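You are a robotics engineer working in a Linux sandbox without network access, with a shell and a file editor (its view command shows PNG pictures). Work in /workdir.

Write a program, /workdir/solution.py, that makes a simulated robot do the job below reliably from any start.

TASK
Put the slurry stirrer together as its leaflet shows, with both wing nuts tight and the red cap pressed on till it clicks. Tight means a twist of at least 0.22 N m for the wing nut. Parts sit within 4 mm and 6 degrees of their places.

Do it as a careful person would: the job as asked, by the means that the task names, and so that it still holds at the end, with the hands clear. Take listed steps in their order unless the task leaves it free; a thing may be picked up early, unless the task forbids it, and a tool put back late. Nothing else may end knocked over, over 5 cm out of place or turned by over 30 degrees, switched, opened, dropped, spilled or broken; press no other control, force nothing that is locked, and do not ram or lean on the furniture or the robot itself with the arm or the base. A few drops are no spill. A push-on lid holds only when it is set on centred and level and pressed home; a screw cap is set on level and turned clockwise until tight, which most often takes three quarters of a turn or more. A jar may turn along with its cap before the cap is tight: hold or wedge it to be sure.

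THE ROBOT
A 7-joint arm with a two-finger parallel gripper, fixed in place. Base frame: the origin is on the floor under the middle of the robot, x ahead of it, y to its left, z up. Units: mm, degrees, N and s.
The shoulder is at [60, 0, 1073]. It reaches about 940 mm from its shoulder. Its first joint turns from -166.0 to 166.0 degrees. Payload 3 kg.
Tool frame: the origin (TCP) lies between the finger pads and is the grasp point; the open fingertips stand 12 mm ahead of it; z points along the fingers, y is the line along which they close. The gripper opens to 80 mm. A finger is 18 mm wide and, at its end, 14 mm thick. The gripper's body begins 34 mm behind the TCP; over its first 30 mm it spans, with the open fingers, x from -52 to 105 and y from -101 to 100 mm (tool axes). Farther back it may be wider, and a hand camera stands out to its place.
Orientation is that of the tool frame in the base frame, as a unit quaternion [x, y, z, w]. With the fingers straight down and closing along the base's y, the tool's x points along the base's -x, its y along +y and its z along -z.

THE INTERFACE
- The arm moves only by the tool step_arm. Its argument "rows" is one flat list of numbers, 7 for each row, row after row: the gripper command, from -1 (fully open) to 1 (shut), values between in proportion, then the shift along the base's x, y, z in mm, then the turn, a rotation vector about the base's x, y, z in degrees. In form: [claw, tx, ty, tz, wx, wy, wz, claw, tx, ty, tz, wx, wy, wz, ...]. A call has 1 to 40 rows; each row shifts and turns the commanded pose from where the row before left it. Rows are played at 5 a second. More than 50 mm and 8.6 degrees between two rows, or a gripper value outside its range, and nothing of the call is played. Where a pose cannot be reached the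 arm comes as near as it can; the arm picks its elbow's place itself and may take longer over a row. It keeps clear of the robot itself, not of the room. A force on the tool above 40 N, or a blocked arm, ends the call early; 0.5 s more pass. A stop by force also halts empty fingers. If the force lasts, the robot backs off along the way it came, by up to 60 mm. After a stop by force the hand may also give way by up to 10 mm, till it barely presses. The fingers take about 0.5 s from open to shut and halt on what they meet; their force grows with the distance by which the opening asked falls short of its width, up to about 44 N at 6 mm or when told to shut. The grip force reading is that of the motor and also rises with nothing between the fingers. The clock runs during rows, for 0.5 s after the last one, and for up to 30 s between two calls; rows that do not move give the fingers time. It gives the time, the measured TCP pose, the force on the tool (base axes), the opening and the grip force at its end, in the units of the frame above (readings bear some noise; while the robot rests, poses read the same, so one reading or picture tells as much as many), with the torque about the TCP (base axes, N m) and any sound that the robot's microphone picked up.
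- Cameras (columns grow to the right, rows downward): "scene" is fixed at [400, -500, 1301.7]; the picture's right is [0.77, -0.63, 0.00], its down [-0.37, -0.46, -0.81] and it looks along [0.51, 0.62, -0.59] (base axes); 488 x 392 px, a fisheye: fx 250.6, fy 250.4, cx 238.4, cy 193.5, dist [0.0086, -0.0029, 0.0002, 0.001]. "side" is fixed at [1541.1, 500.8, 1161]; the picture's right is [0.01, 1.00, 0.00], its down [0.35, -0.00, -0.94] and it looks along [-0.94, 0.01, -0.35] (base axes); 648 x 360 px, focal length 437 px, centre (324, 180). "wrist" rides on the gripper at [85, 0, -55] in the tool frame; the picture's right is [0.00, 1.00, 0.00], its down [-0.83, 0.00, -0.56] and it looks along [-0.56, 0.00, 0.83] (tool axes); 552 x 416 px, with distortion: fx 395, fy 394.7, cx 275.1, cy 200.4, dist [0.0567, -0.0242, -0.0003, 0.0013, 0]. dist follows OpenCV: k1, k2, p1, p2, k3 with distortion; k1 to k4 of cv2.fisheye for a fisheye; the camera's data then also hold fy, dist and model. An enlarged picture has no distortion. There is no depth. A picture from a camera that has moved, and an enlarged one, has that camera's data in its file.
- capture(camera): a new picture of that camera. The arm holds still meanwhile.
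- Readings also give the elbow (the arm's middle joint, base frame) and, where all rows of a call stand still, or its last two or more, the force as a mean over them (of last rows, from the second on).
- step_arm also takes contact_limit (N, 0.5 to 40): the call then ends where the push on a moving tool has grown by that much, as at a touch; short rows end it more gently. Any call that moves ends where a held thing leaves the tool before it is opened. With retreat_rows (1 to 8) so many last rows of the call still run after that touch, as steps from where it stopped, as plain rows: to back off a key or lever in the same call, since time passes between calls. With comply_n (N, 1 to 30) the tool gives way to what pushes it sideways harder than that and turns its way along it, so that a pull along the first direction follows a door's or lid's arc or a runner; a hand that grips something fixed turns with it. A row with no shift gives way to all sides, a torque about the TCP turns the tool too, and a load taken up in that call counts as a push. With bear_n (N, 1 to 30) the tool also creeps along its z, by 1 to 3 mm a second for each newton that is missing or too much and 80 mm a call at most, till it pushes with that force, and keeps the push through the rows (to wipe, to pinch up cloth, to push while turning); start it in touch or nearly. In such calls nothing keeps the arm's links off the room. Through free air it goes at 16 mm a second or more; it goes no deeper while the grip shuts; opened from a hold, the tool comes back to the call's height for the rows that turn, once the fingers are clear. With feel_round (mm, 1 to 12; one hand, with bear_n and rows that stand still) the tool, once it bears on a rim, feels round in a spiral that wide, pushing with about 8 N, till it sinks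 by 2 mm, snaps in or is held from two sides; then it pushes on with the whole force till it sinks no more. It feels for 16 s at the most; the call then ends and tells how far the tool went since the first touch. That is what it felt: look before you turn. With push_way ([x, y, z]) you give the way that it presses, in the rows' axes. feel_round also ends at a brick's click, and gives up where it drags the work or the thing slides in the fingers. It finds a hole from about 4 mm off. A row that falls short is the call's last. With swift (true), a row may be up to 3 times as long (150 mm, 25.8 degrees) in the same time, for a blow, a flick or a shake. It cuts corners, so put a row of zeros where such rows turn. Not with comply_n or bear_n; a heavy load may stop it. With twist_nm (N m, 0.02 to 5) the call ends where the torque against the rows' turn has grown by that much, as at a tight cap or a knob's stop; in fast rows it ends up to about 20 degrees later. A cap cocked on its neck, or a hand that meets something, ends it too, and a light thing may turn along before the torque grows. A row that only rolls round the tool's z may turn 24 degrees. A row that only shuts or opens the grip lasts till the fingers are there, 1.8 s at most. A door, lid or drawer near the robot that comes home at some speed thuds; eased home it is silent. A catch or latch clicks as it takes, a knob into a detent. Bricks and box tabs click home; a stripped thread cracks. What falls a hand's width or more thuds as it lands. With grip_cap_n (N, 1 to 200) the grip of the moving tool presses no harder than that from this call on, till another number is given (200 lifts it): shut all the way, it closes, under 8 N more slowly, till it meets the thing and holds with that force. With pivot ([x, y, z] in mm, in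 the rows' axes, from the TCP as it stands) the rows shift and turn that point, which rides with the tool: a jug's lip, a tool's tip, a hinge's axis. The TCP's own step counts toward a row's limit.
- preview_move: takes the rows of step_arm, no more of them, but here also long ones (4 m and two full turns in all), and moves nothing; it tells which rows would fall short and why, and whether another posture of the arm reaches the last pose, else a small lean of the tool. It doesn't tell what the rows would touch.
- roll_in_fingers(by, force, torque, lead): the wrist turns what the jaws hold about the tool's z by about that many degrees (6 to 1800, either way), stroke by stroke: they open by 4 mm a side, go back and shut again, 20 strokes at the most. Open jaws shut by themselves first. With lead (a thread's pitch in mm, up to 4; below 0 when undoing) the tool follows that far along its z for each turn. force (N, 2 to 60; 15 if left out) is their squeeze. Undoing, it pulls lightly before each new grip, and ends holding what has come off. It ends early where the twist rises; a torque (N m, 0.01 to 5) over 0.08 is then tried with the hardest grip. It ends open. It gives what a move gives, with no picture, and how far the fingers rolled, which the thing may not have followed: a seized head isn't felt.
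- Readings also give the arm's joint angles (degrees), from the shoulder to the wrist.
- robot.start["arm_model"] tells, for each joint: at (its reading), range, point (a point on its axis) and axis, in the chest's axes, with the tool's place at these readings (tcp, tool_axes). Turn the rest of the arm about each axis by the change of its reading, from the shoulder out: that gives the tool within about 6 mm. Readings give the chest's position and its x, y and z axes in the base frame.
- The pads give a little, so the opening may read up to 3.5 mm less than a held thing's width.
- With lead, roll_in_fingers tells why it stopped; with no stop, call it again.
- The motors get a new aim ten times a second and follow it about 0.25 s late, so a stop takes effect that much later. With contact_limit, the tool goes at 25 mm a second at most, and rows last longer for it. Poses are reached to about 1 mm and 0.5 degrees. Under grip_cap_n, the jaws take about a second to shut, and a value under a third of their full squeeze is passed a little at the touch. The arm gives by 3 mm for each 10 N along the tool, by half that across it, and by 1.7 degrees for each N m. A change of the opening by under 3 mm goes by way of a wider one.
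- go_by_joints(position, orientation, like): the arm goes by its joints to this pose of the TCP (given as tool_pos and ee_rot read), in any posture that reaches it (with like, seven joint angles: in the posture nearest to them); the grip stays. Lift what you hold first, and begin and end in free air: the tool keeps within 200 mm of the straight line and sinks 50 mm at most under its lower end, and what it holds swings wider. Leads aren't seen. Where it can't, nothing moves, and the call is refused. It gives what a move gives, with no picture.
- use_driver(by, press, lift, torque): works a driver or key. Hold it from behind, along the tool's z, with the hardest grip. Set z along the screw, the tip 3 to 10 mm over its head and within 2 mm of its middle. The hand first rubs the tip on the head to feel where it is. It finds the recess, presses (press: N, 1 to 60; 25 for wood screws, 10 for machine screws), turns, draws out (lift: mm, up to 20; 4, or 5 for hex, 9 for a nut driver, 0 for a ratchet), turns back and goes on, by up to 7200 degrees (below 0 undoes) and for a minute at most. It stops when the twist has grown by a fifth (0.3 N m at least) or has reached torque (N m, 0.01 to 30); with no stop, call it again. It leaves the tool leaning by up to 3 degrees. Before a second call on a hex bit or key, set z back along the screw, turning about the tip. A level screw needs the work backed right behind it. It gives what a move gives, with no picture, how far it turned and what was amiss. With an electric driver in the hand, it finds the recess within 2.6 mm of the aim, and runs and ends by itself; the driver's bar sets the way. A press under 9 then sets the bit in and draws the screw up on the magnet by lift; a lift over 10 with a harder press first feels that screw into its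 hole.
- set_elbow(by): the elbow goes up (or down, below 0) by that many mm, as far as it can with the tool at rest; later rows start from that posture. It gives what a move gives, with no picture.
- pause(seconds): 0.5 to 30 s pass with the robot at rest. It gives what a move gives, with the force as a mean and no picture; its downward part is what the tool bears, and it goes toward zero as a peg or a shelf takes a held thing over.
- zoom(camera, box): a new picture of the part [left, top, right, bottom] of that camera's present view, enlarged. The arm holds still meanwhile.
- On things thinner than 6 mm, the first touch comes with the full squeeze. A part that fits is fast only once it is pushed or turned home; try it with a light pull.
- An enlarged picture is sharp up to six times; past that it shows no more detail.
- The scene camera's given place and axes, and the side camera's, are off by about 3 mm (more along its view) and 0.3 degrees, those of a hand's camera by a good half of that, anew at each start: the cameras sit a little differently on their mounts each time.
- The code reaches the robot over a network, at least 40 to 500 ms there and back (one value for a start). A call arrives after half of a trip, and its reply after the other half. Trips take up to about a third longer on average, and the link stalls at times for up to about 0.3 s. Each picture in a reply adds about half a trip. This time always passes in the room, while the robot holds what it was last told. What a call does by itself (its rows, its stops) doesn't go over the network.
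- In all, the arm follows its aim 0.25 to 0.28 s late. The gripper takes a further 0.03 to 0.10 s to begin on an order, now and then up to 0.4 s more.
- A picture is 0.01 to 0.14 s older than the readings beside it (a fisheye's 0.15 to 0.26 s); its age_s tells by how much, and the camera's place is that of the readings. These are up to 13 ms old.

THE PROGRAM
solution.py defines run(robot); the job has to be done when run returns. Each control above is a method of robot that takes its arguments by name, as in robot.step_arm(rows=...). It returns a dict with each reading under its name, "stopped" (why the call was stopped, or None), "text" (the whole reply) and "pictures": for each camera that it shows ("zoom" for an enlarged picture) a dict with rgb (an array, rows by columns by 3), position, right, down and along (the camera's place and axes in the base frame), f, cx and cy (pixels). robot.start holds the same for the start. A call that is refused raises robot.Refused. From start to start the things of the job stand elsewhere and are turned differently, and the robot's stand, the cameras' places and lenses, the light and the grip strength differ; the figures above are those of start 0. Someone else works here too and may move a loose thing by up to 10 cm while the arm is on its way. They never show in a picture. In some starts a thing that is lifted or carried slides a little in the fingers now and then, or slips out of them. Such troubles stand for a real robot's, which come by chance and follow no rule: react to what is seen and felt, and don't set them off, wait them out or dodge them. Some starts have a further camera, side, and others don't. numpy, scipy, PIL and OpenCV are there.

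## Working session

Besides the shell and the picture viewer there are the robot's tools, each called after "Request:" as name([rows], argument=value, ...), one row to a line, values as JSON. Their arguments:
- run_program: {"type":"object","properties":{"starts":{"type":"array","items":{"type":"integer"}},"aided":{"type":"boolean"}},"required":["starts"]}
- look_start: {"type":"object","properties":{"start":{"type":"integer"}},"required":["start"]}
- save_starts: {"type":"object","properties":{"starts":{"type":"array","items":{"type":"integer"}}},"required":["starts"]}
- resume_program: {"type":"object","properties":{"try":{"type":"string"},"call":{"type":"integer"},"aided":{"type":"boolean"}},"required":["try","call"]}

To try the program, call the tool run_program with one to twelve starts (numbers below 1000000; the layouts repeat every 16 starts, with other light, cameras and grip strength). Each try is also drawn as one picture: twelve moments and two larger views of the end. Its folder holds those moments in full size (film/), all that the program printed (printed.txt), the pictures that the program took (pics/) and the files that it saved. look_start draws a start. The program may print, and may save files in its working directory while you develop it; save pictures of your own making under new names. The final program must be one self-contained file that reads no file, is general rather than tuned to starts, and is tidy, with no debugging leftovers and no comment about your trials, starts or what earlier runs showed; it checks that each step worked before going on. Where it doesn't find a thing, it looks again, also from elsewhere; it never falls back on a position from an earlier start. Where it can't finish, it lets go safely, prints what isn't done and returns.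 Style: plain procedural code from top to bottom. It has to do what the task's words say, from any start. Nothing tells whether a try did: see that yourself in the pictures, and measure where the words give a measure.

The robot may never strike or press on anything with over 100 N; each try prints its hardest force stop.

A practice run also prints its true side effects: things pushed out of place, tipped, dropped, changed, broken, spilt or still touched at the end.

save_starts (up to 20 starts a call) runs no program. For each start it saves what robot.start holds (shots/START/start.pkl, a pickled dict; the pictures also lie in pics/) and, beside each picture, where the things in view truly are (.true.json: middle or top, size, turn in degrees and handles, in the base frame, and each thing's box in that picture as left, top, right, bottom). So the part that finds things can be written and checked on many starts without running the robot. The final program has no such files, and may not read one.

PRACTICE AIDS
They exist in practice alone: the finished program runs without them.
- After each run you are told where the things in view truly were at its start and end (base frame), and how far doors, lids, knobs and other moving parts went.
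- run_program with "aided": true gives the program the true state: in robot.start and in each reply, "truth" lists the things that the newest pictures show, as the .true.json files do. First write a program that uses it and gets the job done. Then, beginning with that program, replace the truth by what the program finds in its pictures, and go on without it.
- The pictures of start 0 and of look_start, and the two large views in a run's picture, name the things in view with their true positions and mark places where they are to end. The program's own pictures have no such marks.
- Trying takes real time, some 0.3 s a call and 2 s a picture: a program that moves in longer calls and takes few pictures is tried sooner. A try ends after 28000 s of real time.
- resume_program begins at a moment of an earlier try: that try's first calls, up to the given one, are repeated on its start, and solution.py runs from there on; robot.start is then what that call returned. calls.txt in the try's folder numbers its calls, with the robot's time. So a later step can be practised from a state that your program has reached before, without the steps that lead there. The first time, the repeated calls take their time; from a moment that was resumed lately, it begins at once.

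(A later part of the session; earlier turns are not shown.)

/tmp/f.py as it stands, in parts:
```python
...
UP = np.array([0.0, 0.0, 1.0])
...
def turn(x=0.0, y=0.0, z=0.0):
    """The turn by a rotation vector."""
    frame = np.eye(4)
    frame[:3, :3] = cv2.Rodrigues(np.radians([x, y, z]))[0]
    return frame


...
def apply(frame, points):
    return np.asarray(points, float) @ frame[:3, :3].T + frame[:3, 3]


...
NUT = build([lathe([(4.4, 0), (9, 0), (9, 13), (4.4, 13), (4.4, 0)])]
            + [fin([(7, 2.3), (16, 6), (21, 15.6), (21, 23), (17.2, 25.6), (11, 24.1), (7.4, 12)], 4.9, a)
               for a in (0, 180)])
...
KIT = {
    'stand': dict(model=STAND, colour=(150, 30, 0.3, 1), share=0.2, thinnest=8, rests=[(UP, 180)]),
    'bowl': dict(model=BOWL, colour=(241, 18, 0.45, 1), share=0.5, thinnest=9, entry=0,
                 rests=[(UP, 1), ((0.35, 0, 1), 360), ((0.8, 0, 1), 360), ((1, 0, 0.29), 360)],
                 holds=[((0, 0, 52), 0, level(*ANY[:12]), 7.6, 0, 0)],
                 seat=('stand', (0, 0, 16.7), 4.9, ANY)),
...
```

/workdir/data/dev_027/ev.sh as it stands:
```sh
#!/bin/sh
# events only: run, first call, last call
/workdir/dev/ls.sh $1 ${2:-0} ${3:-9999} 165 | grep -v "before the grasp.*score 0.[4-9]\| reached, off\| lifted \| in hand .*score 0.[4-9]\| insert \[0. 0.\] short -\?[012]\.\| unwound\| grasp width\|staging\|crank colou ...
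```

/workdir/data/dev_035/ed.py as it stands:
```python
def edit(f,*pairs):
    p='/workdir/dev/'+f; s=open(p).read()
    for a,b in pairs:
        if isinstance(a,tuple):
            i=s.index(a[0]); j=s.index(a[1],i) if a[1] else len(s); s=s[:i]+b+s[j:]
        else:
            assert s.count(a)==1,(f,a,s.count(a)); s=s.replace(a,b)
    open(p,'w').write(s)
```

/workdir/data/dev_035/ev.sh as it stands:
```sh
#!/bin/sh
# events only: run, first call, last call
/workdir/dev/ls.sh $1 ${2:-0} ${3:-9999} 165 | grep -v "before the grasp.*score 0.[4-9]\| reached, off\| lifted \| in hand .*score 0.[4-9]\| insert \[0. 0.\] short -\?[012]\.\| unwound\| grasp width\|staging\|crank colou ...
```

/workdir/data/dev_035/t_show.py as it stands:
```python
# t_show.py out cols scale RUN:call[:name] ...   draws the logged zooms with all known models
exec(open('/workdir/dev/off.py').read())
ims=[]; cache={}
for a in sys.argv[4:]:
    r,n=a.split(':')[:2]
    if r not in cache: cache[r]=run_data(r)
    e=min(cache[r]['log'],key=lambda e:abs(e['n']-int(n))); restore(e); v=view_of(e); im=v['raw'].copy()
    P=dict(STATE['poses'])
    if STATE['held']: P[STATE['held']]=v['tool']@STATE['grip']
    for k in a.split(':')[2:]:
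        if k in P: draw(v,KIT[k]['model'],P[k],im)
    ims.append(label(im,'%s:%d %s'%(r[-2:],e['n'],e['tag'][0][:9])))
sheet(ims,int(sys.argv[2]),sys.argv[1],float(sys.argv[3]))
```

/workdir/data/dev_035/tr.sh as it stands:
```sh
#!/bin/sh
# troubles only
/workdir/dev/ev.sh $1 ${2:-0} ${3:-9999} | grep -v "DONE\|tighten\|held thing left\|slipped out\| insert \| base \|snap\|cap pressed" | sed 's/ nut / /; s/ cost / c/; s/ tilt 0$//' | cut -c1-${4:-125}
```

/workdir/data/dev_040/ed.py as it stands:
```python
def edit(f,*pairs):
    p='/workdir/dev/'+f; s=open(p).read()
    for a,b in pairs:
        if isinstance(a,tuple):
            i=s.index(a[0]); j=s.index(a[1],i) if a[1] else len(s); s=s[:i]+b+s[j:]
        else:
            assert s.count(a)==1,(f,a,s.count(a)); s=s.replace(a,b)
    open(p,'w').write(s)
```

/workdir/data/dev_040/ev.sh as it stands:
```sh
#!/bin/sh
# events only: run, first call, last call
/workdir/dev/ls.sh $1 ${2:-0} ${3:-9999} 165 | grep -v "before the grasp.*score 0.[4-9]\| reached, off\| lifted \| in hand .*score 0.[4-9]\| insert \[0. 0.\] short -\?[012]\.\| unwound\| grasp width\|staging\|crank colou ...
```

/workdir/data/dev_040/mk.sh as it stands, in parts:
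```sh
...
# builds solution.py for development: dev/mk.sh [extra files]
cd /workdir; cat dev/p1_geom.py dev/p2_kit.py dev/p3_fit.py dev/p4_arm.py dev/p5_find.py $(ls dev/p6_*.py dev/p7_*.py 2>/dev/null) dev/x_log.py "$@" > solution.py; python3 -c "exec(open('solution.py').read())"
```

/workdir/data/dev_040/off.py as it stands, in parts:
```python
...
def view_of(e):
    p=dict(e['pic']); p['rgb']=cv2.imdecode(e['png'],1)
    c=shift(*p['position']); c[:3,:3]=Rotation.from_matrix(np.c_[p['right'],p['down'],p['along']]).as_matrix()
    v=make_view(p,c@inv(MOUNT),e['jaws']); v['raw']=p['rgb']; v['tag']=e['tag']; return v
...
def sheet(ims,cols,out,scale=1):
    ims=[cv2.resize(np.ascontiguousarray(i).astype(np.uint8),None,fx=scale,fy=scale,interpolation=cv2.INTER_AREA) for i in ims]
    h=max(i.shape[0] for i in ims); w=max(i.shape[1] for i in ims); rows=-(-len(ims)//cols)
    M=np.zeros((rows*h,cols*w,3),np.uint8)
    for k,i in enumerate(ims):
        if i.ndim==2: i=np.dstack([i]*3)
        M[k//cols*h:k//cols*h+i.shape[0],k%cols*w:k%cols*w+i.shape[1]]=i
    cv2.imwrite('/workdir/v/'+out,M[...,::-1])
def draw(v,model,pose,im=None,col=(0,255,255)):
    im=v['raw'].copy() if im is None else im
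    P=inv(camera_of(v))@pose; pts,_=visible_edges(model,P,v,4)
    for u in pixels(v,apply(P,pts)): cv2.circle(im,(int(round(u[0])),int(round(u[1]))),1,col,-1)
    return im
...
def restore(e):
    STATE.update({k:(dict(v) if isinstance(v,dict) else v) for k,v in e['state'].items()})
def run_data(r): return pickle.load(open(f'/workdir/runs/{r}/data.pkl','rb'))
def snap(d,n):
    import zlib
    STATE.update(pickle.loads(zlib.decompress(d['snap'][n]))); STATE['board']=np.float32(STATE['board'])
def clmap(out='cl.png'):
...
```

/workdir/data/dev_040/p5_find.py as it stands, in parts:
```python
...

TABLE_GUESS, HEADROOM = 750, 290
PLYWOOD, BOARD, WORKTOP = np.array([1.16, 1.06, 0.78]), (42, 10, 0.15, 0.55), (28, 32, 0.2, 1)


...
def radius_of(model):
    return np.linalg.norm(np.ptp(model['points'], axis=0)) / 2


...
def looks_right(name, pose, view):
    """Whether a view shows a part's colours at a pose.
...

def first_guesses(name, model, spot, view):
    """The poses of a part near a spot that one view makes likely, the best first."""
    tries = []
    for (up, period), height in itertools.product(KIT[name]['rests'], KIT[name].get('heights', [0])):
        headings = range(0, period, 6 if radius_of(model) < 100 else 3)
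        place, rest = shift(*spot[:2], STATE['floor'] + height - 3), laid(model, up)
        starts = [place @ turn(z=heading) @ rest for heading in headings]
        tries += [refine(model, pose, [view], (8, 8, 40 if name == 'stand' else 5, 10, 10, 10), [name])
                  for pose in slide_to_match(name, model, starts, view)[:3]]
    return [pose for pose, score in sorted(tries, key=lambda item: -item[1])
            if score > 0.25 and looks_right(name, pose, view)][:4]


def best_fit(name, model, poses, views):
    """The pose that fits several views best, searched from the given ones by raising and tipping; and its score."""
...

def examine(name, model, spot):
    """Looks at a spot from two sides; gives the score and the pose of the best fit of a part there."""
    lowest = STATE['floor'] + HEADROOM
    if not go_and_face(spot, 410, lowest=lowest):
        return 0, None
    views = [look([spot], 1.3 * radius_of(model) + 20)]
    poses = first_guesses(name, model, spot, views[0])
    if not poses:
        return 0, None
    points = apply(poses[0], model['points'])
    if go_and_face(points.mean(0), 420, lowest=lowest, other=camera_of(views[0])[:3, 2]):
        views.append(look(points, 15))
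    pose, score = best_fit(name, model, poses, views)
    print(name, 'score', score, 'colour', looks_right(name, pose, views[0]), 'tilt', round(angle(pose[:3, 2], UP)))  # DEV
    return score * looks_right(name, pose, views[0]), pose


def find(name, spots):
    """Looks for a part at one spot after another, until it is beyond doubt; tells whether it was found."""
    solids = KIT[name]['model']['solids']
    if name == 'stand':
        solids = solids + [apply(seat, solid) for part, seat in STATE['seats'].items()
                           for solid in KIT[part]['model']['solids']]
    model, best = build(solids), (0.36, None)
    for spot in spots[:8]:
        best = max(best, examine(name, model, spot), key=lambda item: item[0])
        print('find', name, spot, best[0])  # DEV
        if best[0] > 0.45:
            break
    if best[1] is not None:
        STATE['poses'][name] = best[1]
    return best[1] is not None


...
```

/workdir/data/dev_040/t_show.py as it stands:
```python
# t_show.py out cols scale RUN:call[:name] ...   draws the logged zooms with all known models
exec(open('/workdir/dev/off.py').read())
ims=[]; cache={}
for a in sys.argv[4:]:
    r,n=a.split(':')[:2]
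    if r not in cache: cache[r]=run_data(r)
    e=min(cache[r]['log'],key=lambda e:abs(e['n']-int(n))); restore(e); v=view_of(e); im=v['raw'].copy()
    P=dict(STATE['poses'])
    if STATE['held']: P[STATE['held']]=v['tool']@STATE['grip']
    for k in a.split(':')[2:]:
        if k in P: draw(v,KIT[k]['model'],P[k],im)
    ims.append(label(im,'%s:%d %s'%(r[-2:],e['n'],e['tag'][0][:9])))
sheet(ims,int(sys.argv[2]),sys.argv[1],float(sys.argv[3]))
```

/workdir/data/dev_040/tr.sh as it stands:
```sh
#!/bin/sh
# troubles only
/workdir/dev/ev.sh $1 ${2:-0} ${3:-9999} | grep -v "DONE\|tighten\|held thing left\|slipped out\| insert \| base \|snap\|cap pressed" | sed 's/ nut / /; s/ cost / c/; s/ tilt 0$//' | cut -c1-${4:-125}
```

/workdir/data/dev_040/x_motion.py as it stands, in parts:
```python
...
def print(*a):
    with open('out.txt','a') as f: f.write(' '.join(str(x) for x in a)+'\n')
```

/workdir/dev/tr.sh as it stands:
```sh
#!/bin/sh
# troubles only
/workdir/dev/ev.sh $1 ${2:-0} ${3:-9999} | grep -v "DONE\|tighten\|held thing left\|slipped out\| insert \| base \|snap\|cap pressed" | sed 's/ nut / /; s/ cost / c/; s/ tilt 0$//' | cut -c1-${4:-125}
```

Request:
run_program(starts=[205,209,212,213,214,215,216,219,220,222,223,224], aided=true)

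```text
start 205: the program ran to its end; ended at 820 s after 502 calls; force stops 0; side effects: none; picture: runs/046_start205/film.png
truly, at the start (base frame, mm): small stirrer bowl middle [188.0, 636.0, 795.0], turned -45.0 degrees; stirrer paddle middle [598.0, 415.0, 817.0], turned -76.0 degrees; bridge bar middle [235.0, 370.0, 766.0], turned -43.0 degrees; crank middle [424.0, 260.0, 782.0], turned -55.0 degrees; wing nut middle [83.0, 386.0, 763.0], turned -32.0 degrees; wing nut middle [206.0, 261.0, 763.0], turned -42.0 degrees; shaft cap middle [404.0, 161.0, 768.0], turned -50.0 degrees; stirrer stand middle [342.0, 476.0, 819.0], turned -45.0 degrees; plywood work board middle [306.0, 441.0, 754.0], turned -45.0 degrees; stirrer leaflet middle [776.0, 89.0, 883.0], turned -26.0 degrees; charcoal lump middle [785.0, 455.0, 754.0], turned 135.0 degrees
truly, at the end (base frame, mm): small stirrer bowl middle [341.0, 476.0, 807.0], turned -22.0 degrees; stirrer paddle middle [341.0, 476.0, 836.0], turned -45.0 degrees; bridge bar middle [341.0, 474.0, 863.0], turned -46.0 degrees; crank middle [359.0, 457.0, 895.0], turned -46.0 degrees; wing nut middle [269.0, 548.0, 883.0], turned 87.0 degrees; wing nut middle [412.0, 402.0, 883.0], turned 43.0 degrees; shaft cap middle [341.0, 476.0, 898.0], turned 102.0 degrees; stirrer stand middle [341.0, 475.0, 819.0], turned -45.0 degrees; plywood work board middle [306.0, 440.0, 754.0], turned -45.0 degrees

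start 209: the program ran to its end; ended at 1098 s after 633 calls; force stops 0; side effects: none; picture: runs/046_start209/film.png
truly, at the start (base frame, mm): small stirrer bowl middle [583.0, 417.0, 795.0], turned -90.0 degrees; stirrer paddle middle [675.0, -32.0, 820.0], turned 6.0 degrees; bridge bar middle [428.0, 195.0, 766.0], turned -88.0 degrees; crank middle [483.0, -16.0, 782.0], turned -100.0 degrees; wing nut middle [467.0, 524.0, 759.0], turned -4.0 degrees; wing nut middle [342.0, 238.0, 763.0], turned 73.0 degrees; shaft cap middle [561.0, 5.0, 768.0], turned 6.0 degrees; stirrer stand middle [578.0, 195.0, 819.0], turned -90.0 degrees; plywood work board middle [528.0, 195.0, 754.0], turned -90.0 degrees; stirrer leaflet middle [615.0, -355.0, 883.0], turned -70.0 degrees
truly, at the end (base frame, mm): small stirrer bowl middle [578.0, 195.0, 807.0], turned -75.0 degrees; stirrer paddle middle [577.0, 196.0, 836.0], turned 90.0 degrees; bridge bar middle [578.0, 195.0, 863.0], turned -91.0 degrees; crank middle [576.0, 169.0, 895.0], turned -91.0 degrees; wing nut middle [579.0, 297.0, 883.0], turned -61.0 degrees; wing nut middle [578.0, 93.0, 883.0], turned -68.0 degrees; shaft cap middle [577.0, 196.0, 898.0], turned 157.0 degrees; stirrer stand middle [579.0, 195.0, 819.0], turned -90.0 degrees; plywood work board middle [528.0, 195.0, 754.0], turned -90.0 degrees

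start 212: the program ran to its end; ended at 839 s after 482 calls; force stops 0; side effects: none; picture: runs/046_start212/film.png
truly, at the start (base frame, mm): small stirrer bowl middle [330.0, 707.0, 795.0], turned -45.0 degrees; stirrer paddle middle [735.0, 486.0, 818.0], turned -46.0 degrees; bridge bar middle [377.0, 441.0, 766.0], turned -43.0 degrees; crank middle [487.0, 209.0, 778.0], turned 173.0 degrees; wing nut middle [138.0, 590.0, 772.0], turned 139.0 degrees; wing nut middle [421.0, 315.0, 772.0], turned 103.0 degrees; shaft cap middle [345.0, 387.0, 768.0], turned 91.0 degrees; low brown carton middle [112.0, 854.0, 797.0], turned 135.0 degrees
truly, at the end (base frame, mm): small stirrer bowl middle [482.0, 547.0, 807.0], turned 44.0 degrees; stirrer paddle middle [482.0, 547.0, 836.0], turned -135.0 degrees; bridge bar middle [481.0, 548.0, 863.0], turned -45.0 degrees; crank middle [501.0, 527.0, 895.0], turned -46.0 degrees; wing nut middle [554.0, 475.0, 883.0], turned 136.0 degrees; wing nut middle [410.0, 620.0, 883.0], turned -119.0 degrees; shaft cap middle [482.0, 547.0, 898.0], turned 152.0 degrees; stirrer stand middle [482.0, 547.0, 819.0], turned -45.0 degrees; plywood work board middle [447.0, 511.0, 754.0], turned -45.0 degrees

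start 213: the program ran to its end; ended at 891 s after 478 calls; force stops 0; side effects: none; picture: runs/046_start213/film.png
truly, at the start (base frame, mm): small stirrer bowl middle [294.0, 813.0, 795.0], turned -45.0 degrees; stirrer paddle middle [600.0, 518.0, 820.0], turned 113.0 degrees; bridge bar middle [342.0, 547.0, 766.0], turned -43.0 degrees; crank middle [540.0, 435.0, 782.0], turned 139.0 degrees; wing nut middle [116.0, 714.0, 772.0], turned 35.0 degrees; wing nut middle [182.0, 777.0, 772.0], turned 144.0 degrees; shaft cap middle [288.0, 524.0, 768.0], turned 162.0 degrees; plywood work board middle [412.0, 617.0, 754.0], turned -45.0 degrees; stirrer stand middle [448.0, 653.0, 819.0], turned -45.0 degrees
truly, at the end (base frame, mm): small stirrer bowl middle [449.0, 652.0, 807.0], turned -38.0 degrees; stirrer paddle middle [449.0, 652.0, 836.0], turned 44.0 degrees; bridge bar middle [448.0, 652.0, 863.0], turned 135.0 degrees; crank middle [468.0, 633.0, 895.0], turned -46.0 degrees; wing nut middle [376.0, 724.0, 883.0], turned 76.0 degrees; wing nut middle [521.0, 580.0, 883.0], turned 150.0 degrees; shaft cap middle [449.0, 652.0, 898.0], turned -150.0 degrees; stirrer stand middle [448.0, 652.0, 819.0], turned -45.0 degrees; plywood work board middle [412.0, 617.0, 754.0], turned -45.0 degrees

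start 214: the program ran to its end; ended at 881 s after 518 calls; force stops 0; side effects: none; picture: runs/046_start214/film.png
truly, at the start (base frame, mm): small stirrer bowl middle [179.0, 805.0, 795.0], turned -130.0 degrees; stirrer paddle middle [524.0, 462.0, 820.0], turned 42.0 degrees; bridge bar middle [235.0, 511.0, 766.0], turned -43.0 degrees; crank middle [453.0, 357.0, 782.0], turned -147.0 degrees; wing nut middle [83.0, 574.0, 772.0], turned -143.0 degrees; wing nut middle [203.0, 456.0, 772.0], turned 126.0 degrees; shaft cap middle [168.0, 510.0, 768.0], turned 137.0 degrees
truly, at the end (base frame, mm): small stirrer bowl middle [339.0, 616.0, 807.0], turned -135.0 degrees; stirrer paddle middle [339.0, 616.0, 836.0], turned 45.0 degrees; bridge bar middle [341.0, 616.0, 863.0], turned -45.0 degrees; crank middle [358.0, 597.0, 895.0], turned -46.0 degrees; wing nut middle [269.0, 689.0, 883.0], turned 85.0 degrees; wing nut middle [413.0, 544.0, 883.0], turned -122.0 degrees; shaft cap middle [339.0, 616.0, 898.0], turned -117.0 degrees; stirrer stand middle [341.0, 616.0, 819.0], turned -45.0 degrees; plywood work board middle [306.0, 582.0, 754.0], turned -45.0 degrees

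start 215: the program ran to its end; ended at 841 s after 472 calls; force stops 0; side effects: none; picture: runs/046_start215/film.png
truly, at the start (base frame, mm): small stirrer bowl middle [330.0, 636.0, 795.0], turned -45.0 degrees; stirrer paddle middle [683.0, 402.0, 820.0], turned -134.0 degrees; bridge bar middle [377.0, 370.0, 766.0], turned -43.0 degrees; crank middle [625.0, 308.0, 782.0], turned 73.0 degrees; wing nut middle [213.0, 421.0, 763.0], turned 166.0 degrees; wing nut middle [159.0, 467.0, 763.0], turned -165.0 degrees; shaft cap middle [348.0, 283.0, 759.0], turned 175.0 degrees; plywood work board middle [448.0, 441.0, 754.0], turned -45.0 degrees; stirrer stand middle [483.0, 476.0, 819.0], turned -45.0 degrees
truly, at the end (base frame, mm): small stirrer bowl middle [483.0, 476.0, 807.0], turned -45.0 degrees; stirrer paddle middle [483.0, 476.0, 836.0], turned 135.0 degrees; bridge bar middle [483.0, 476.0, 863.0], turned -46.0 degrees; crank middle [502.0, 456.0, 895.0], turned -45.0 degrees; wing nut middle [411.0, 548.0, 883.0], turned -117.0 degrees; wing nut middle [555.0, 403.0, 883.0], turned -136.0 degrees; shaft cap middle [483.0, 475.0, 898.0], turned -105.0 degrees; stirrer stand middle [483.0, 476.0, 819.0], turned -45.0 degrees; plywood work board middle [448.0, 441.0, 754.0], turned -45.0 degrees

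start 216: the program ran to its end; ended at 961 s after 510 calls; force stops 0; side effects: none; picture: runs/046_start216/film.png
truly, at the start (base frame, mm): small stirrer bowl middle [583.0, 617.0, 795.0], turned -90.0 degrees; stirrer paddle middle [626.0, 180.0, 820.0], turned -26.0 degrees; bridge bar middle [412.0, 424.0, 766.0], turned 70.0 degrees; crank middle [455.0, 257.0, 782.0], turned -132.0 degrees; wing nut middle [397.0, 697.0, 772.0], turned -94.0 degrees; wing nut middle [408.0, 652.0, 772.0], turned 4.0 degrees; shaft cap middle [505.0, 168.0, 768.0], turned -97.0 degrees; stirrer leaflet middle [619.0, -176.0, 883.0], turned -72.0 degrees; plywood work board middle [528.0, 395.0, 754.0], turned -90.0 degrees; stirrer stand middle [578.0, 395.0, 819.0], turned -90.0 degrees
truly, at the end (base frame, mm): small stirrer bowl middle [578.0, 396.0, 807.0], turned -89.0 degrees; stirrer paddle middle [577.0, 396.0, 836.0], turned -90.0 degrees; bridge bar middle [578.0, 394.0, 863.0], turned 90.0 degrees; crank middle [577.0, 368.0, 895.0], turned -90.0 degrees; wing nut middle [578.0, 292.0, 883.0], turned -61.0 degrees; wing nut middle [578.0, 496.0, 883.0], turned 132.0 degrees; shaft cap middle [577.0, 396.0, 898.0], turned -79.0 degrees; stirrer stand middle [578.0, 394.0, 819.0], turned -90.0 degrees; plywood work board middle [528.0, 395.0, 754.0], turned -90.0 degrees

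start 219: the program ran to its end; ended at 898 s after 557 calls; force stops 0; side effects: none; picture: runs/046_start219/film.png
truly, at the start (base frame, mm): small stirrer bowl middle [330.0, 707.0, 795.0], turned -45.0 degrees; stirrer paddle middle [692.0, 471.0, 820.0], turned 137.0 degrees; bridge bar middle [386.0, 373.0, 766.0], turned -62.0 degrees; crank middle [584.0, 187.0, 780.0], turned 131.0 degrees; wing nut middle [293.0, 534.0, 772.0], turned 163.0 degrees; wing nut middle [170.0, 530.0, 763.0], turned 114.0 degrees; shaft cap middle [658.0, 325.0, 768.0], turned -20.0 degrees
truly, at the end (base frame, mm): small stirrer bowl middle [484.0, 547.0, 807.0], turned -60.0 degrees; stirrer paddle middle [483.0, 547.0, 836.0], turned -136.0 degrees; bridge bar middle [483.0, 547.0, 863.0], turned -45.0 degrees; crank middle [502.0, 527.0, 895.0], turned -45.0 degrees; wing nut middle [411.0, 619.0, 883.0], turned -107.0 degrees; wing nut middle [556.0, 474.0, 883.0], turned 47.0 degrees; shaft cap middle [483.0, 547.0, 898.0], turned 146.0 degrees; stirrer stand middle [483.0, 547.0, 819.0], turned -45.0 degrees; plywood work board middle [448.0, 511.0, 754.0], turned -45.0 degrees

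start 220: the program ran to its end; ended at 1107 s after 628 calls; force stops 0; side effects: none; picture: runs/046_start220/film.png
truly, at the start (base frame, mm): small stirrer bowl middle [259.0, 778.0, 795.0], turned -45.0 degrees; stirrer paddle middle [582.0, 483.0, 820.0], turned -25.0 degrees; bridge bar middle [260.0, 460.0, 765.0], turned -43.0 degrees; crank middle [523.0, 356.0, 782.0], turned -143.0 degrees; wing nut middle [98.0, 695.0, 772.0], turned 38.0 degrees; wing nut middle [306.0, 515.0, 772.0], turned -2.0 degrees; shaft cap middle [381.0, 367.0, 768.0], turned 58.0 degrees
truly, at the end (base frame, mm): small stirrer bowl middle [412.0, 619.0, 807.0], turned 30.0 degrees; stirrer paddle middle [411.0, 619.0, 836.0], turned -46.0 degrees; bridge bar middle [411.0, 619.0, 863.0], turned -45.0 degrees; crank middle [430.0, 599.0, 895.0], turned -46.0 degrees; wing nut middle [484.0, 546.0, 883.0], turned 61.0 degrees; wing nut middle [340.0, 691.0, 883.0], turned 61.0 degrees; shaft cap middle [411.0, 619.0, 898.0], turned -2.0 degrees; stirrer stand middle [412.0, 618.0, 819.0], turned -45.0 degrees; plywood work board middle [377.0, 582.0, 754.0], turned -45.0 degrees

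start 222: the program ran to its end; ended at 930 s after 488 calls; force stops 0; side effects: none; picture: runs/046_start222/film.png
truly, at the start (base frame, mm): small stirrer bowl middle [336.0, 745.0, 795.0], turned -136.0 degrees; stirrer paddle middle [748.0, 466.0, 819.0], turned 52.0 degrees; bridge bar middle [365.0, 462.0, 766.0], turned -65.0 degrees; crank middle [586.0, 412.0, 782.0], turned -148.0 degrees; wing nut middle [209.0, 562.0, 772.0], turned -58.0 degrees; wing nut middle [262.0, 432.0, 763.0], turned -36.0 degrees; shaft cap middle [682.0, 356.0, 768.0], turned -126.0 degrees; plywood work board middle [448.0, 511.0, 754.0], turned -45.0 degrees; stirrer stand middle [483.0, 547.0, 819.0], turned -45.0 degrees
truly, at the end (base frame, mm): small stirrer bowl middle [482.0, 550.0, 807.0], turned -126.0 degrees; stirrer paddle middle [481.0, 549.0, 836.0], turned -45.0 degrees; bridge bar middle [483.0, 548.0, 863.0], turned -45.0 degrees; crank middle [500.0, 530.0, 895.0], turned -46.0 degrees; wing nut middle [411.0, 621.0, 883.0], turned -178.0 degrees; wing nut middle [555.0, 476.0, 883.0], turned 46.0 degrees; shaft cap middle [481.0, 549.0, 898.0], turned 26.0 degrees; stirrer stand middle [483.0, 548.0, 819.0], turned -45.0 degrees; plywood work board middle [447.0, 511.0, 754.0], turned -45.0 degrees

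start 223: the program crashed; ended at 2458 s after 1402 calls; force stops 0; side effects: none; picture: runs/046_start223/film.png
truly, at the start (base frame, mm): small stirrer bowl middle [325.0, 796.0, 795.0], turned -32.0 degrees; stirrer paddle middle [637.0, 501.0, 820.0], turned 42.0 degrees; bridge bar middle [376.0, 441.0, 766.0], turned -62.0 degrees; crank middle [438.0, 524.0, 782.0], turned -43.0 degrees; wing nut middle [111.0, 653.0, 763.0], turned 90.0 degrees; wing nut middle [247.0, 530.0, 765.0], turned -115.0 degrees; shaft cap middle [614.0, 353.0, 768.0], turned -134.0 degrees; plywood work board middle [448.0, 582.0, 754.0], turned -45.0 degrees; stirrer stand middle [483.0, 617.0, 819.0], turned -45.0 degrees
truly, at the end (base frame, mm): small stirrer bowl middle [482.0, 618.0, 807.0], turned -22.0 degrees; stirrer paddle middle [483.0, 618.0, 836.0], turned -45.0 degrees; bridge bar middle [482.0, 618.0, 863.0], turned -45.0 degrees; crank middle [438.0, 524.0, 782.0], turned -42.0 degrees; wing nut middle [111.0, 653.0, 763.0], turned 90.0 degrees; wing nut middle [208.0, 577.0, 770.0], turned 69.0 degrees; shaft cap middle [614.0, 353.0, 768.0], turned -134.0 degrees
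Traceback (most recent call last):
  File "solution.py", line 1537, in persist
    if step(troubled):
       ~~~~^^^^^^^^^^
  File "solution.py", line 1560, in fit_part
    if not put_on(name):
           ~~~~~~^^^^^^
  File "solution.py", line 1500, in put_on
    survey([name])
    ~~~~~~^^^^^^^^
  File "solution.py", line 899, in survey
    fresh = [overview(apply(stand, [x, y, 0]), stand[:3, :3] @ slant) for x, y in places]
             ~~~~~~~~^^^^^^^^^^^^^^^^^^^^^^^^^^^^^^^^^^^^^^^^^^^^^^^^
  File "solution.py", line 832, in overview
    move(shift(*way * 55 * np.sign(way @ (SHOULDER - station[:3, 3]))) @ station)
    ~~~~^^^^^^^^^^^^^^^^^^^^^^^^^^^^^^^^^^^^^^^^^^^^^^^^^^^^^^^^^^^^^^^^^^^^^^^^^
  File "solution.py", line 482, in move
    if play(steps_through([STATE['tool'], *goals]) + [STILL])['stopped']:
       ~~~~^^^^^^^^^^^^^^^^^^^^^^^^^^^^^^^^^^^^^^^^^^^^^^^^^^
  File "solution.py", line 456, in play
    reply = note(STATE['robot'].step_arm(rows=rows, **limits))
                 ~~~~~~~~~~~~~~~~~~~~~~~^^^^^^^^^^^^^^^^^^^^^
  File "solution.py", line 1605, in step_arm
    if s.n>CAP_CALLS: raise RuntimeError('dev: too many calls')
                      ^^^^^^^^^^^^^^^^^^^^^^^^^^^^^^^^^^^^^^^^^
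RuntimeError: dev: too many calls

During handling of the above exception, another exception occurred:

Traceback (most recent call last):
  File "solution.py", line 1620, in run
    try: _run(Logged(robot))
         ~~~~^^^^^^^^^^^^^^^
  File "solution.py", line 1579, in run
    persist(functools.partial(fit_part, name), name)
    ~~~~~~~^^^^^^^^^^^^^^^^^^^^^^^^^^^^^^^^^^^^^^^^^
  File "solution.py", line 1540, in persist
    except (Trouble, STATE['robot'].Refused) as trouble:
                     ^^^^^^^^^^^^^^^^^^^^^^
  File "solution.py", line 1602, in __getattr__
    if s.n>CAP_CALLS: raise RuntimeError('dev: too many calls')
                      ^^^^^^^^^^^^^^^^^^^^^^^^^^^^^^^^^^^^^^^^^
RuntimeError: dev: too many calls

start 224: the program ran to its end; ended at 886 s after 511 calls; force stops 0; side effects: none; picture: runs/046_start224/film.png
truly, at the start (base frame, mm): small stirrer bowl middle [330.0, 778.0, 795.0], turned -45.0 degrees; stirrer paddle middle [681.0, 504.0, 820.0], turned -40.0 degrees; bridge bar middle [377.0, 511.0, 766.0], turned -43.0 degrees; crank middle [593.0, 237.0, 773.0], turned -174.0 degrees; wing nut middle [156.0, 720.0, 772.0], turned 108.0 degrees; wing nut middle [110.0, 654.0, 763.0], turned 165.0 degrees; shaft cap middle [370.0, 379.0, 759.0], turned -88.0 degrees
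truly, at the end (base frame, mm): small stirrer bowl middle [483.0, 618.0, 807.0], turned -38.0 degrees; stirrer paddle middle [484.0, 618.0, 836.0], turned 45.0 degrees; bridge bar middle [483.0, 618.0, 863.0], turned -45.0 degrees; crank middle [502.0, 598.0, 895.0], turned -46.0 degrees; wing nut middle [411.0, 690.0, 883.0], turned -103.0 degrees; wing nut middle [555.0, 545.0, 883.0], turned -137.0 degrees; shaft cap middle [484.0, 618.0, 898.0], turned -41.0 degrees; stirrer stand middle [483.0, 617.0, 819.0], turned -45.0 degrees; plywood work board middle [447.0, 582.0, 754.0], turned -45.0 degrees
```

```bash
cd /workdir && dev/tr.sh 046_start223 190 800 150 | head -70
```

```text
 199 337 bar hold 38 [36 0 14] c30.93 pick [7 2 117] place [5 5 135] at [-0 -0 97]
 223 385 bar ease 24.90 [-0.19 -0.24 0.21] [0 0 0 0 0 0]
 224 386 bar ease 23.70 [-0.29 -0.14 0.21] [0 0 0 0 0 0]
 225 388 bar ease 22.40 [-0.29 -0.24 0.21] [0 0 0 0 0 0]
 226 389 bar ease 21.10 [-0.09 -0.14 0.11] [0 0 0.08 0 0 0]
 227 390 bar ease 20.30 [0.41 -0.04 -0] [0.2 -1.67 1.04 -0.1 -0.05 0]
 228 392 bar ease 18.20 [-0.29 -0.54 -0] [1.22 0 0 0 0 -0.03]
 229 393 bar ease 16.80 [-0.09 -0.24 0.11] [0.87 0 0 0 0 -0.03]
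 230 394 bar ease 13.90 [-0.09 -0.64 0.22] [0.06 0 0 0 0 0]
 231 396 bar ease 10.50 [-0.29 -0.64 0.11] [0 0 0 0 0 0]
 232 397 bar ease 8.20 [-0.19 -0.64 0.22] [0 0 0 0 0 0]
 233 399 bar ease 5.90 [0.41 -0.14 0.11] [0.55 -1.31 0 0 0 -0.02]
 234 400 bar ease 2.10 [0.21 -0.34 0.22] [0 0 0 0 0 -0.01]
 235 401 bar ease -0.20 [-0.29 -0.54 -0.04] [0.56 0 1.12 0.09 0.1 -0.06]
 246 414 first hold 42 [0 -0 23] c25.61 pick [10 -12 154] place [-0 0 195] at [-102 -0 118]
 294 492 first hold 42 [2 6 20] c112.64 pick [7 -13 30] place [-19 -49 168] at [-81 -153 4] tilt 24
 414 699 The first nut: there is no room to take hold of it.
 530 905 The first nut: there is no room to take hold of it.
 654 1133 The first nut: there is no room to take hold of it.
 770 1342 The first nut: there is no room to take hold of it.
```

```bash
cd /workdir && for s in 205 209 212 213 214 215 216 219 220 222 224; do echo "== $s $(grep 'bar hold' runs/046_start$s/out.txt | head -1 | sed 's/.*hold 38 *//; s/cost.*//') ease: $(grep 'bar ease' runs/046_start$s/out.txt | awk '{printf "%d ",$5}')"; grep " The [a-z ]*:" runs/046_start$s/out.txt; done; grep -h "bar inspected" runs/046*/out.txt | sed 's/.*score//' | tr '\n' ' '; grep -h "bar in hand" runs/046*/out.txt | sed 's/.*score//' | tr '\n' ' '
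```

```text
== 205 [-91.  -0.  16.]  ease: 25 22 21 20 17 16 14 11 7 5 1 0 0 
== 209 [91.  0. 17.]  ease: 24 23 22 20 19 17 15 13 10 7 4 1 0 
 206  343 The first nut: it is no longer where it was.
 261  459 The first nut: it slipped out of the fingers.
== 212 [91. -0. 16.]  ease: 24 23 22 20 18 16 13 11 7 5 2 0 0 
  97  184 The bowl: it slipped out of the fingers.
== 213 [-90.   0.  15.]  ease: 24 23 21 20 18 17 15 12 9 6 3 1 0 
== 214 [92. -1. 21.]  ease: 24 23 21 20 19 17 16 12 9 7 3 0 0 
 120  211 The paddle: it is no longer where it was.
== 215 [91. -0. 16.]  ease: 24 23 22 21 18 17 16 12 9 5 3 0 0 
== 216 [-90.  -0.  14.]  ease: 25 23 22 20 19 17 16 13 10 7 4 1 0 
 192  363 The first nut: it is no longer where it was.
== 219 [36.  0. 14.]  ease: 25 24 22 21 19 18 16 12 10 8 4 1 0 
  87  153 The bowl: it is no longer where it was.
== 220 [36.  0. 14.]  ease: 25 23 21 20 20 17 16 13 9 6 3 0 0 
 158  280 The bar: the fingers did not close on it.
 358  623 The second nut: it is no longer where it was.
 517  900 The crank: it has shifted in the fingers.
== 222 [90.  0. 15.]  ease: 25 23 22 21 20 17 16 12 10 7 4 1 0 
== 224 [91.  0. 18.]  ease: 24 23 21 20 19 17 16 12 10 6 3 0 0 
 0.75  0.76  0.80  0.73  0.75  0.78  0.74  0.78  0.16  0.78  0.76  0.14  0.78  0.72  0.59  0.82  0.81  0.62  0.80  0.78  0.62  0.73  0.59  0.58  0.61  0.79  0.63  0.69  0.56  0.55  0.66  0.60  0.69  0.71  0.64  0.60  0.53  0.67  0.63  0.64  0.61  0.59 
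```

```bash
cd /workdir && awk '$1>=246 && $1<=540' runs/046_start223/out.txt | grep -v "preview\|: the force on the tool\|^ *[0-9]* *[0-9]*     [a-z]" | sed 's/  */ /g' | cut -c1-170 | head -60; python3 - <<'EOF'
exec(open('/workdir/dev/off.py').read())
d=run_data('046_start223'); print(sorted(d['snap']))
print([(e['n'],e['tag'][0]) for e in d['log'] if 246<=e['n']<=420])
snap(d,414); clmap()
EOF
```

```text
 246 414 first nut hold 42 [ 0. -0. 23.] cost 25.61 doubt 0 pick [ 10. -12. 154.] place [ -0. 0. 195.] at [-102. -0. 118.] tilt 0
 251 432 first nut before the grasp [-0.39 0.75 -0.37 0.67 0.3 0.31] score 0.60
 253 436 first nut reached, off by [-0.04 -0.41 1.33 0.33 0.1 0.19] [-0.6, -0.2, -0.1]
 254 438 first nut grasp width 41.60 of 42 force 14.80 [-0.2, 0.6, 0.2]
 256 441 > stopped in row 7: the held thing left the tool; the commanded pose is now the measured one | [0.0, -0.3, 0.3] 0.00
 256 441 The first nut: it slipped out of the fingers.
 265 454 stand [ 0.04 0.14 -0. 0. -0. -0.06] score 0.66
 265 454 first nut inspected at [-102.68 -1.39 117.99] tilt 4.17 yaw 0.98 score 0.06
 293 492 first nut score 0.57 colour True tilt 90
 293 492 find first nut [214.08 564.11 768.92] 0.57
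 294 492 first nut hold 42 [ 2. 6. 20.] cost 112.64 doubt 0 pick [ 7. -13. 30.] place [-19. -49. 168.] at [ -81. -153. 4.] tilt 24
 299 519 first nut before the grasp [-0.38 0.14 0.15 -0.16 -0.16 -0.09] score 0.58
 301 523 first nut reached, off by [-0.08 -0.03 -0.95 0.02 0.06 -0. ] [-0.3, 0.3, 0.9]
 303 526 first nut grasp width 40.60 of 42 force 13.60 [0.2, -0.4, -0.8]
 305 529 > stopped in row 4: the held thing left the tool; the commanded pose is now the measured one | [-0.2, -0.5, -1.9] 0.00
 305 529 The first nut: it slipped out of the fingers.
 314 538 stand [ 0.26 -0.16 0. 0. -0. 0.05] score 0.66
 314 538 first nut inspected at [-102.95 -0.86 116.19] tilt 3.13 yaw 1.07 score 0.05
 340 571 find first nut [210.62 577.55 768.93] 0.36
 340 571 find first nut [305.25 937.57 768.93] 0.36
 342 577 unwound [-21.0, -18.7, 103.2, 114.3, -18.5, 58.3, -86.9] [90.4, 4.7, -2.1, 111.9, -37.1, 67.0, -75.2]
 344 581 find first nut [206.76 839.19 768.93] 0.36
 346 584 find first nut [134.49 762.24 768.93] 0.36
 348 587 find first nut [252.17 889.57 768.93] 0.36
 348 587 find first nut [338.9 969.34 768.93] 0.36
 350 591 find first nut [ 69.28 707.63 768.93] 0.36
 350 591 find first nut [279.91 900.91 768.93] 0.36
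 370 618 find first nut [207.48 578.87 768.93] 0.36
 372 628 find first nut [231.14 862.08 768.93] 0.36
 372 628 find first nut [323.83 950.42 768.93] 0.36
 374 632 find first nut [151.23 776.66 768.93] 0.36
 376 636 find first nut [ 94.79 725.06 768.93] 0.36
 378 640 find first nut [200.88 826.98 768.93] 0.36
 380 646 find first nut [387.2 271.25 768.93] 0.36
 382 652 find first nut [214.2 847.89 768.93] 0.36
 402 676 find first nut [213.45 577.88 768.93] 0.36
 402 676 find first nut [338.57 984.16 768.93] 0.36
 404 680 find first nut [402.98 557.79 768.93] 0.36
 406 683 find first nut [378.36 653.15 769.01] 0.36
 408 687 find first nut [449.02 723.91 769.03] 0.36
 410 690 find first nut [519.88 511.83 769.03] 0.36
 414 699 first nut score 0.37 colour True tilt 86
 414 699 find first nut [590.54 582.59 769.05] 0.37
 414 699 The first nut: there is no room to take hold of it.
 422 728 stand [-0.11 0.07 0.01 0. -0. -0.02] score 0.66
 422 728 first nut inspected at [-102.25 -0.55 116.75] tilt 4.34 yaw 1.54 score 0.06
 450 767 first nut score 0.14 colour True tilt 91
 450 767 find first nut [210.31 578.95 768.94] 0.36
 450 767 find first nut [304.59 938.02 768.94] 0.36
 452 771 find first nut [134.63 763.92 768.94] 0.36
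 454 775 find first nut [207.84 841.73 768.94] 0.36
 456 778 find first nut [251.03 885.7 768.94] 0.36
 458 782 find first nut [ 68.3 706.48 768.94] 0.36
 458 782 find first nut [338.96 968.8 768.94] 0.36
 460 787 unwound [35.8, 21.7, 63.8, 109.9, -58.7, 44.4, -108.7] [97.6, 9.4, -4.6, 111.6, -31.8, 34.0, -124.1]
 462 793 find first nut [908.7 173.73 768.94] 0.36
 470 807 unwound [98.8, -1.2, -65.1, 114.1, -1.1, 66.4, -10.4] [80.3, -0.6, -46.8, 114.0, -0.5, 66.5, -10.9]
 484 822 find first nut [207.42 577.5 768.94] 0.36
 486 832 find first nut [216.2 844.71 768.94] 0.36
 488 835 find first nut [150.15 776.33 768.94] 0.36
[86, 117, 118, 147, 148, 161, 199, 245, 246, 256, 294, 305, 414, 530, 654, 770, 886, 1004, 1116, 1238, 1354]
[(251, 'last_look'), (261, 'inspect'), (262, 'inspect'), (264, 'inspect'), (265, 'inspect'), (267, 'overview'), (269, 'overview'), (271, 'overview'), (273, 'overview'), (275, 'overview'), (277, 'overview'), (279, 'overview'), (281, 'overview'), (283, 'overview'), (285, 'overview'), (287, 'overview'), (289, 'overview'), (291, 'examine'), (293, 'examine'), (299, 'last_look'), (310, 'inspect'), (311, 'inspect'), (313, 'inspect'), (314, 'inspect'), (316, 'overview'), (318, 'overview'), (320, 'overview'), (322, 'overview'), (324, 'overview'), (326, 'overview'), (328, 'overview'), (330, 'overview'), (332, 'overview'), (334, 'overview'), (336, 'overview'), (338, 'overview'), (340, 'examine'), (344, 'examine'), (346, 'examine'), (348, 'examine'), (350, 'examine'), (352, 'overview'), (354, 'overview'), (356, 'overview'), (358, 'overview'), (360, 'overview'), (362, 'overview'), (364, 'overview'), (366, 'overview'), (368, 'overview'), (370, 'examine'), (372, 'examine'), (374, 'examine'), (376, 'examine'), (378, 'examine'), (380, 'examine'), (382, 'examine'),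 (384, 'overview'), (386, 'overview'), (388, 'overview'), (390, 'overview'), (392, 'overview'), (394, 'overview'), (396, 'overview'), (398, 'overview'), (400, 'overview'), (402, 'examine'), (404, 'examine'), (406, 'examine'), (408, 'examine'), (410, 'examine'), (412, 'examine'), (414, 'examine'), (418, 'inspect'), (419, 'inspect')]
```

View /workdir/v/cl.png

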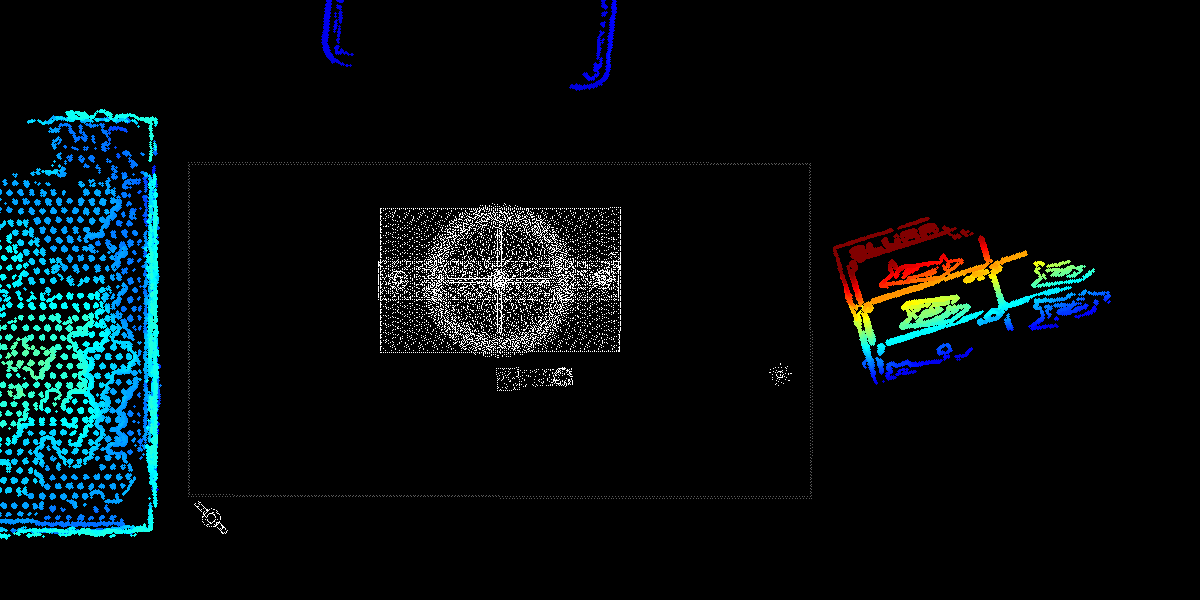

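```bash
cd /workdir && python3 dev/t_show.py a.png 3 0.75 046_start223:293 046_start223:340 046_start223:370 046_start223:402 046_start223:448 046_start223:450; python3 - <<'EOF'
exec(open('/workdir/dev/off.py').read())
d=run_data('046_start223')
for e in d['log']:
    if e['n'] in (293,340,448):
        print(e['n'],[t for t in e['truth'] if 'nut' in t['name']])
EOF
```

```text
293 [{'name': 'wing nut', 'centre': [111.0, 653.0, 763.0], 'size': [42.0, 18.0, 26.0], 'yaw': 90.0, 'tilt': 0, 'foot_top_z': [750.0, 776.0]}, {'name': 'wing nut', 'centre': [209.0, 560.0, 759.0], 'size': [42.0, 18.0, 26.0], 'yaw': -60.0, 'tilt': 90, 'foot_top_z': [744.0, 773.0]}]
340 [{'name': 'wing nut', 'centre': [111.0, 653.0, 763.0], 'size': [42.0, 18.0, 26.0], 'yaw': 90.0, 'tilt': 0, 'foot_top_z': [750.0, 776.0]}, {'name': 'wing nut', 'centre': [208.0, 577.0, 770.0], 'size': [42.0, 18.0, 26.0], 'yaw': 69.0, 'tilt': 79, 'foot_top_z': [747.0, 794.0]}]
448 [{'name': 'wing nut', 'centre': [111.0, 653.0, 763.0], 'size': [42.0, 18.0, 26.0], 'yaw': 90.0, 'tilt': 0, 'foot_top_z': [750.0, 776.0]}, {'name': 'wing nut', 'centre': [208.0, 577.0, 770.0], 'size': [42.0, 18.0, 26.0], 'yaw': 69.0, 'tilt': 79, 'foot_top_z': [747.0, 794.0]}]
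```

View /workdir/v/a.png

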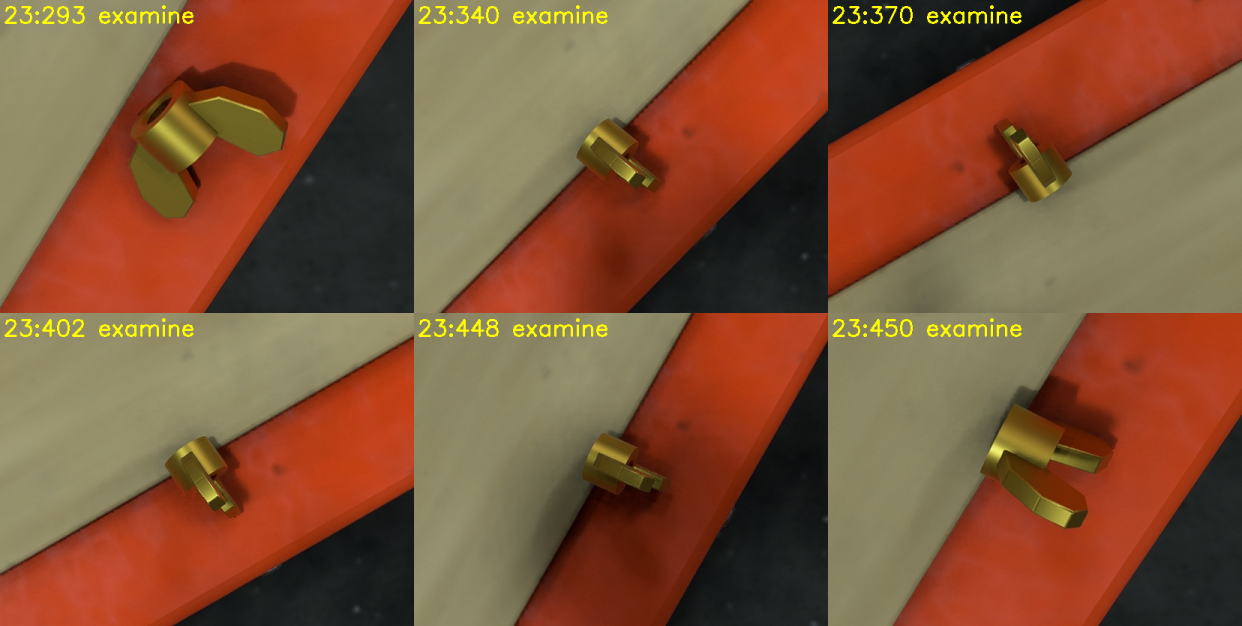

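```bash
cd /workdir && cat > /tmp/e.py <<'EOF'
exec(open('dev/ed.py').read())
edit('p5_find.py',
('''def first_guesses(name, model, spot, view):
    """The poses of a part near a spot that one view makes likely, the best first."""''','''def first_guesses(name, model, spot, rests, view):
    """The poses of a part, resting in one of some ways near a spot, that one view makes likely; the best first."""'''),
("itertools.product(KIT[name]['rests'], KIT","itertools.product(rests, KIT"),
("def examine(name, model, spot):","def examine(name, model, spot, rests):"),
("first_guesses(name, model, spot, views[0])","first_guesses(name, model, spot, rests, views[0])"),
('''    """Looks for a part at one spot after another, until it is beyond doubt; tells whether it was found."""
    solids = KIT[name]['model']['solids']
''','''    """Looks for a part at one spot after another, until it is beyond doubt; tells whether it was found.

    A small part that isn't seen in one of its usual rests is then looked for lying any way up.
    """
    solids, tries = KIT[name]['model']['solids'], [(spot, KIT[name]['rests']) for spot in spots[:8]]
    tries += [(spot, ASKEW) for spot in spots[:2] if radius_of(KIT[name]['model']) < 100]
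'''),
('''    for spot in spots[:8]:
        best = max(best, examine(name, model, spot), key=lambda item: item[0])
        print('find', name, spot, best[0])  # DEV''','''    for spot, rests in tries:
        best = max(best, examine(name, model, spot, rests), key=lambda item: item[0])
        print('find', name, spot, len(rests), best[0])  # DEV'''),
("TABLE_GUESS, HEADROOM = 750, 290\n","TABLE_GUESS, HEADROOM = 750, 290\nASKEW = [(apply(turn(z=137.5 * k) @ turn(x=np.degrees(np.arccos(k / 20 - 0.975))), UP), 360) for k in range(40)]\n"),
)
EOF
python3 /tmp/e.py; cat > /tmp/t2.py <<'EOF'
exec(open('/workdir/dev/off.py').read())
print({k:round(radius_of(v['model'])) for k,v in KIT.items()})
d=run_data('046_start223'); L={e['n']:e for e in d['log']}
ims=[]
for a,b in ((448,450),(340,450),(370,450),(402,450),(412,414)):
    restore(L[a]); vs=[view_of(L[a]),view_of(L[b])]; spot=np.array([210,578,769.]) if a!=412 else np.array([590.5,582.6,769.])
    t=time.time(); poses=first_guesses('first nut',NUT,spot,ASKEW,vs[0]); t=time.time()-t
    if poses:
        pose,score=best_fit('first nut',NUT,poses,vs); print(a,len(poses),round(t,1),'score %.2f'%score,looks_right('first nut',pose,vs[0]),pose[2,:3],apply(pose,[0,0,13]))
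        ims+=[draw(v,NUT,pose) for v in vs]
    else: print(a,'none',t)
sheet(ims,4,'a.png',0.55)
EOF
python3 /tmp/t2.py
```

```text
{'stand': 152, 'bowl': 115, 'paddle': 97, 'bar': 122, 'first nut': 26, 'crank': 45, 'cap': 18, 'second nut': 26}
448 4 8.4 score 0.55 True [ 0.98 -0.06  0.2 ] [209.   577.18 769.6 ]
340 4 7.7 score 0.55 True [ 0.98 -0.06  0.2 ] [209.1  577.14 769.86]
370 4 7.5 score 0.56 True [ 0.98 -0.06  0.2 ] [208.69 577.29 768.91]
402 4 8.2 score 0.52 True [ 0.98 -0.06  0.19] [209.36 577.19 770.4 ]
412 4 7.5 score 0.15 True [ 0.79 -0.16  0.59] [567.26 537.45 774.08]
```

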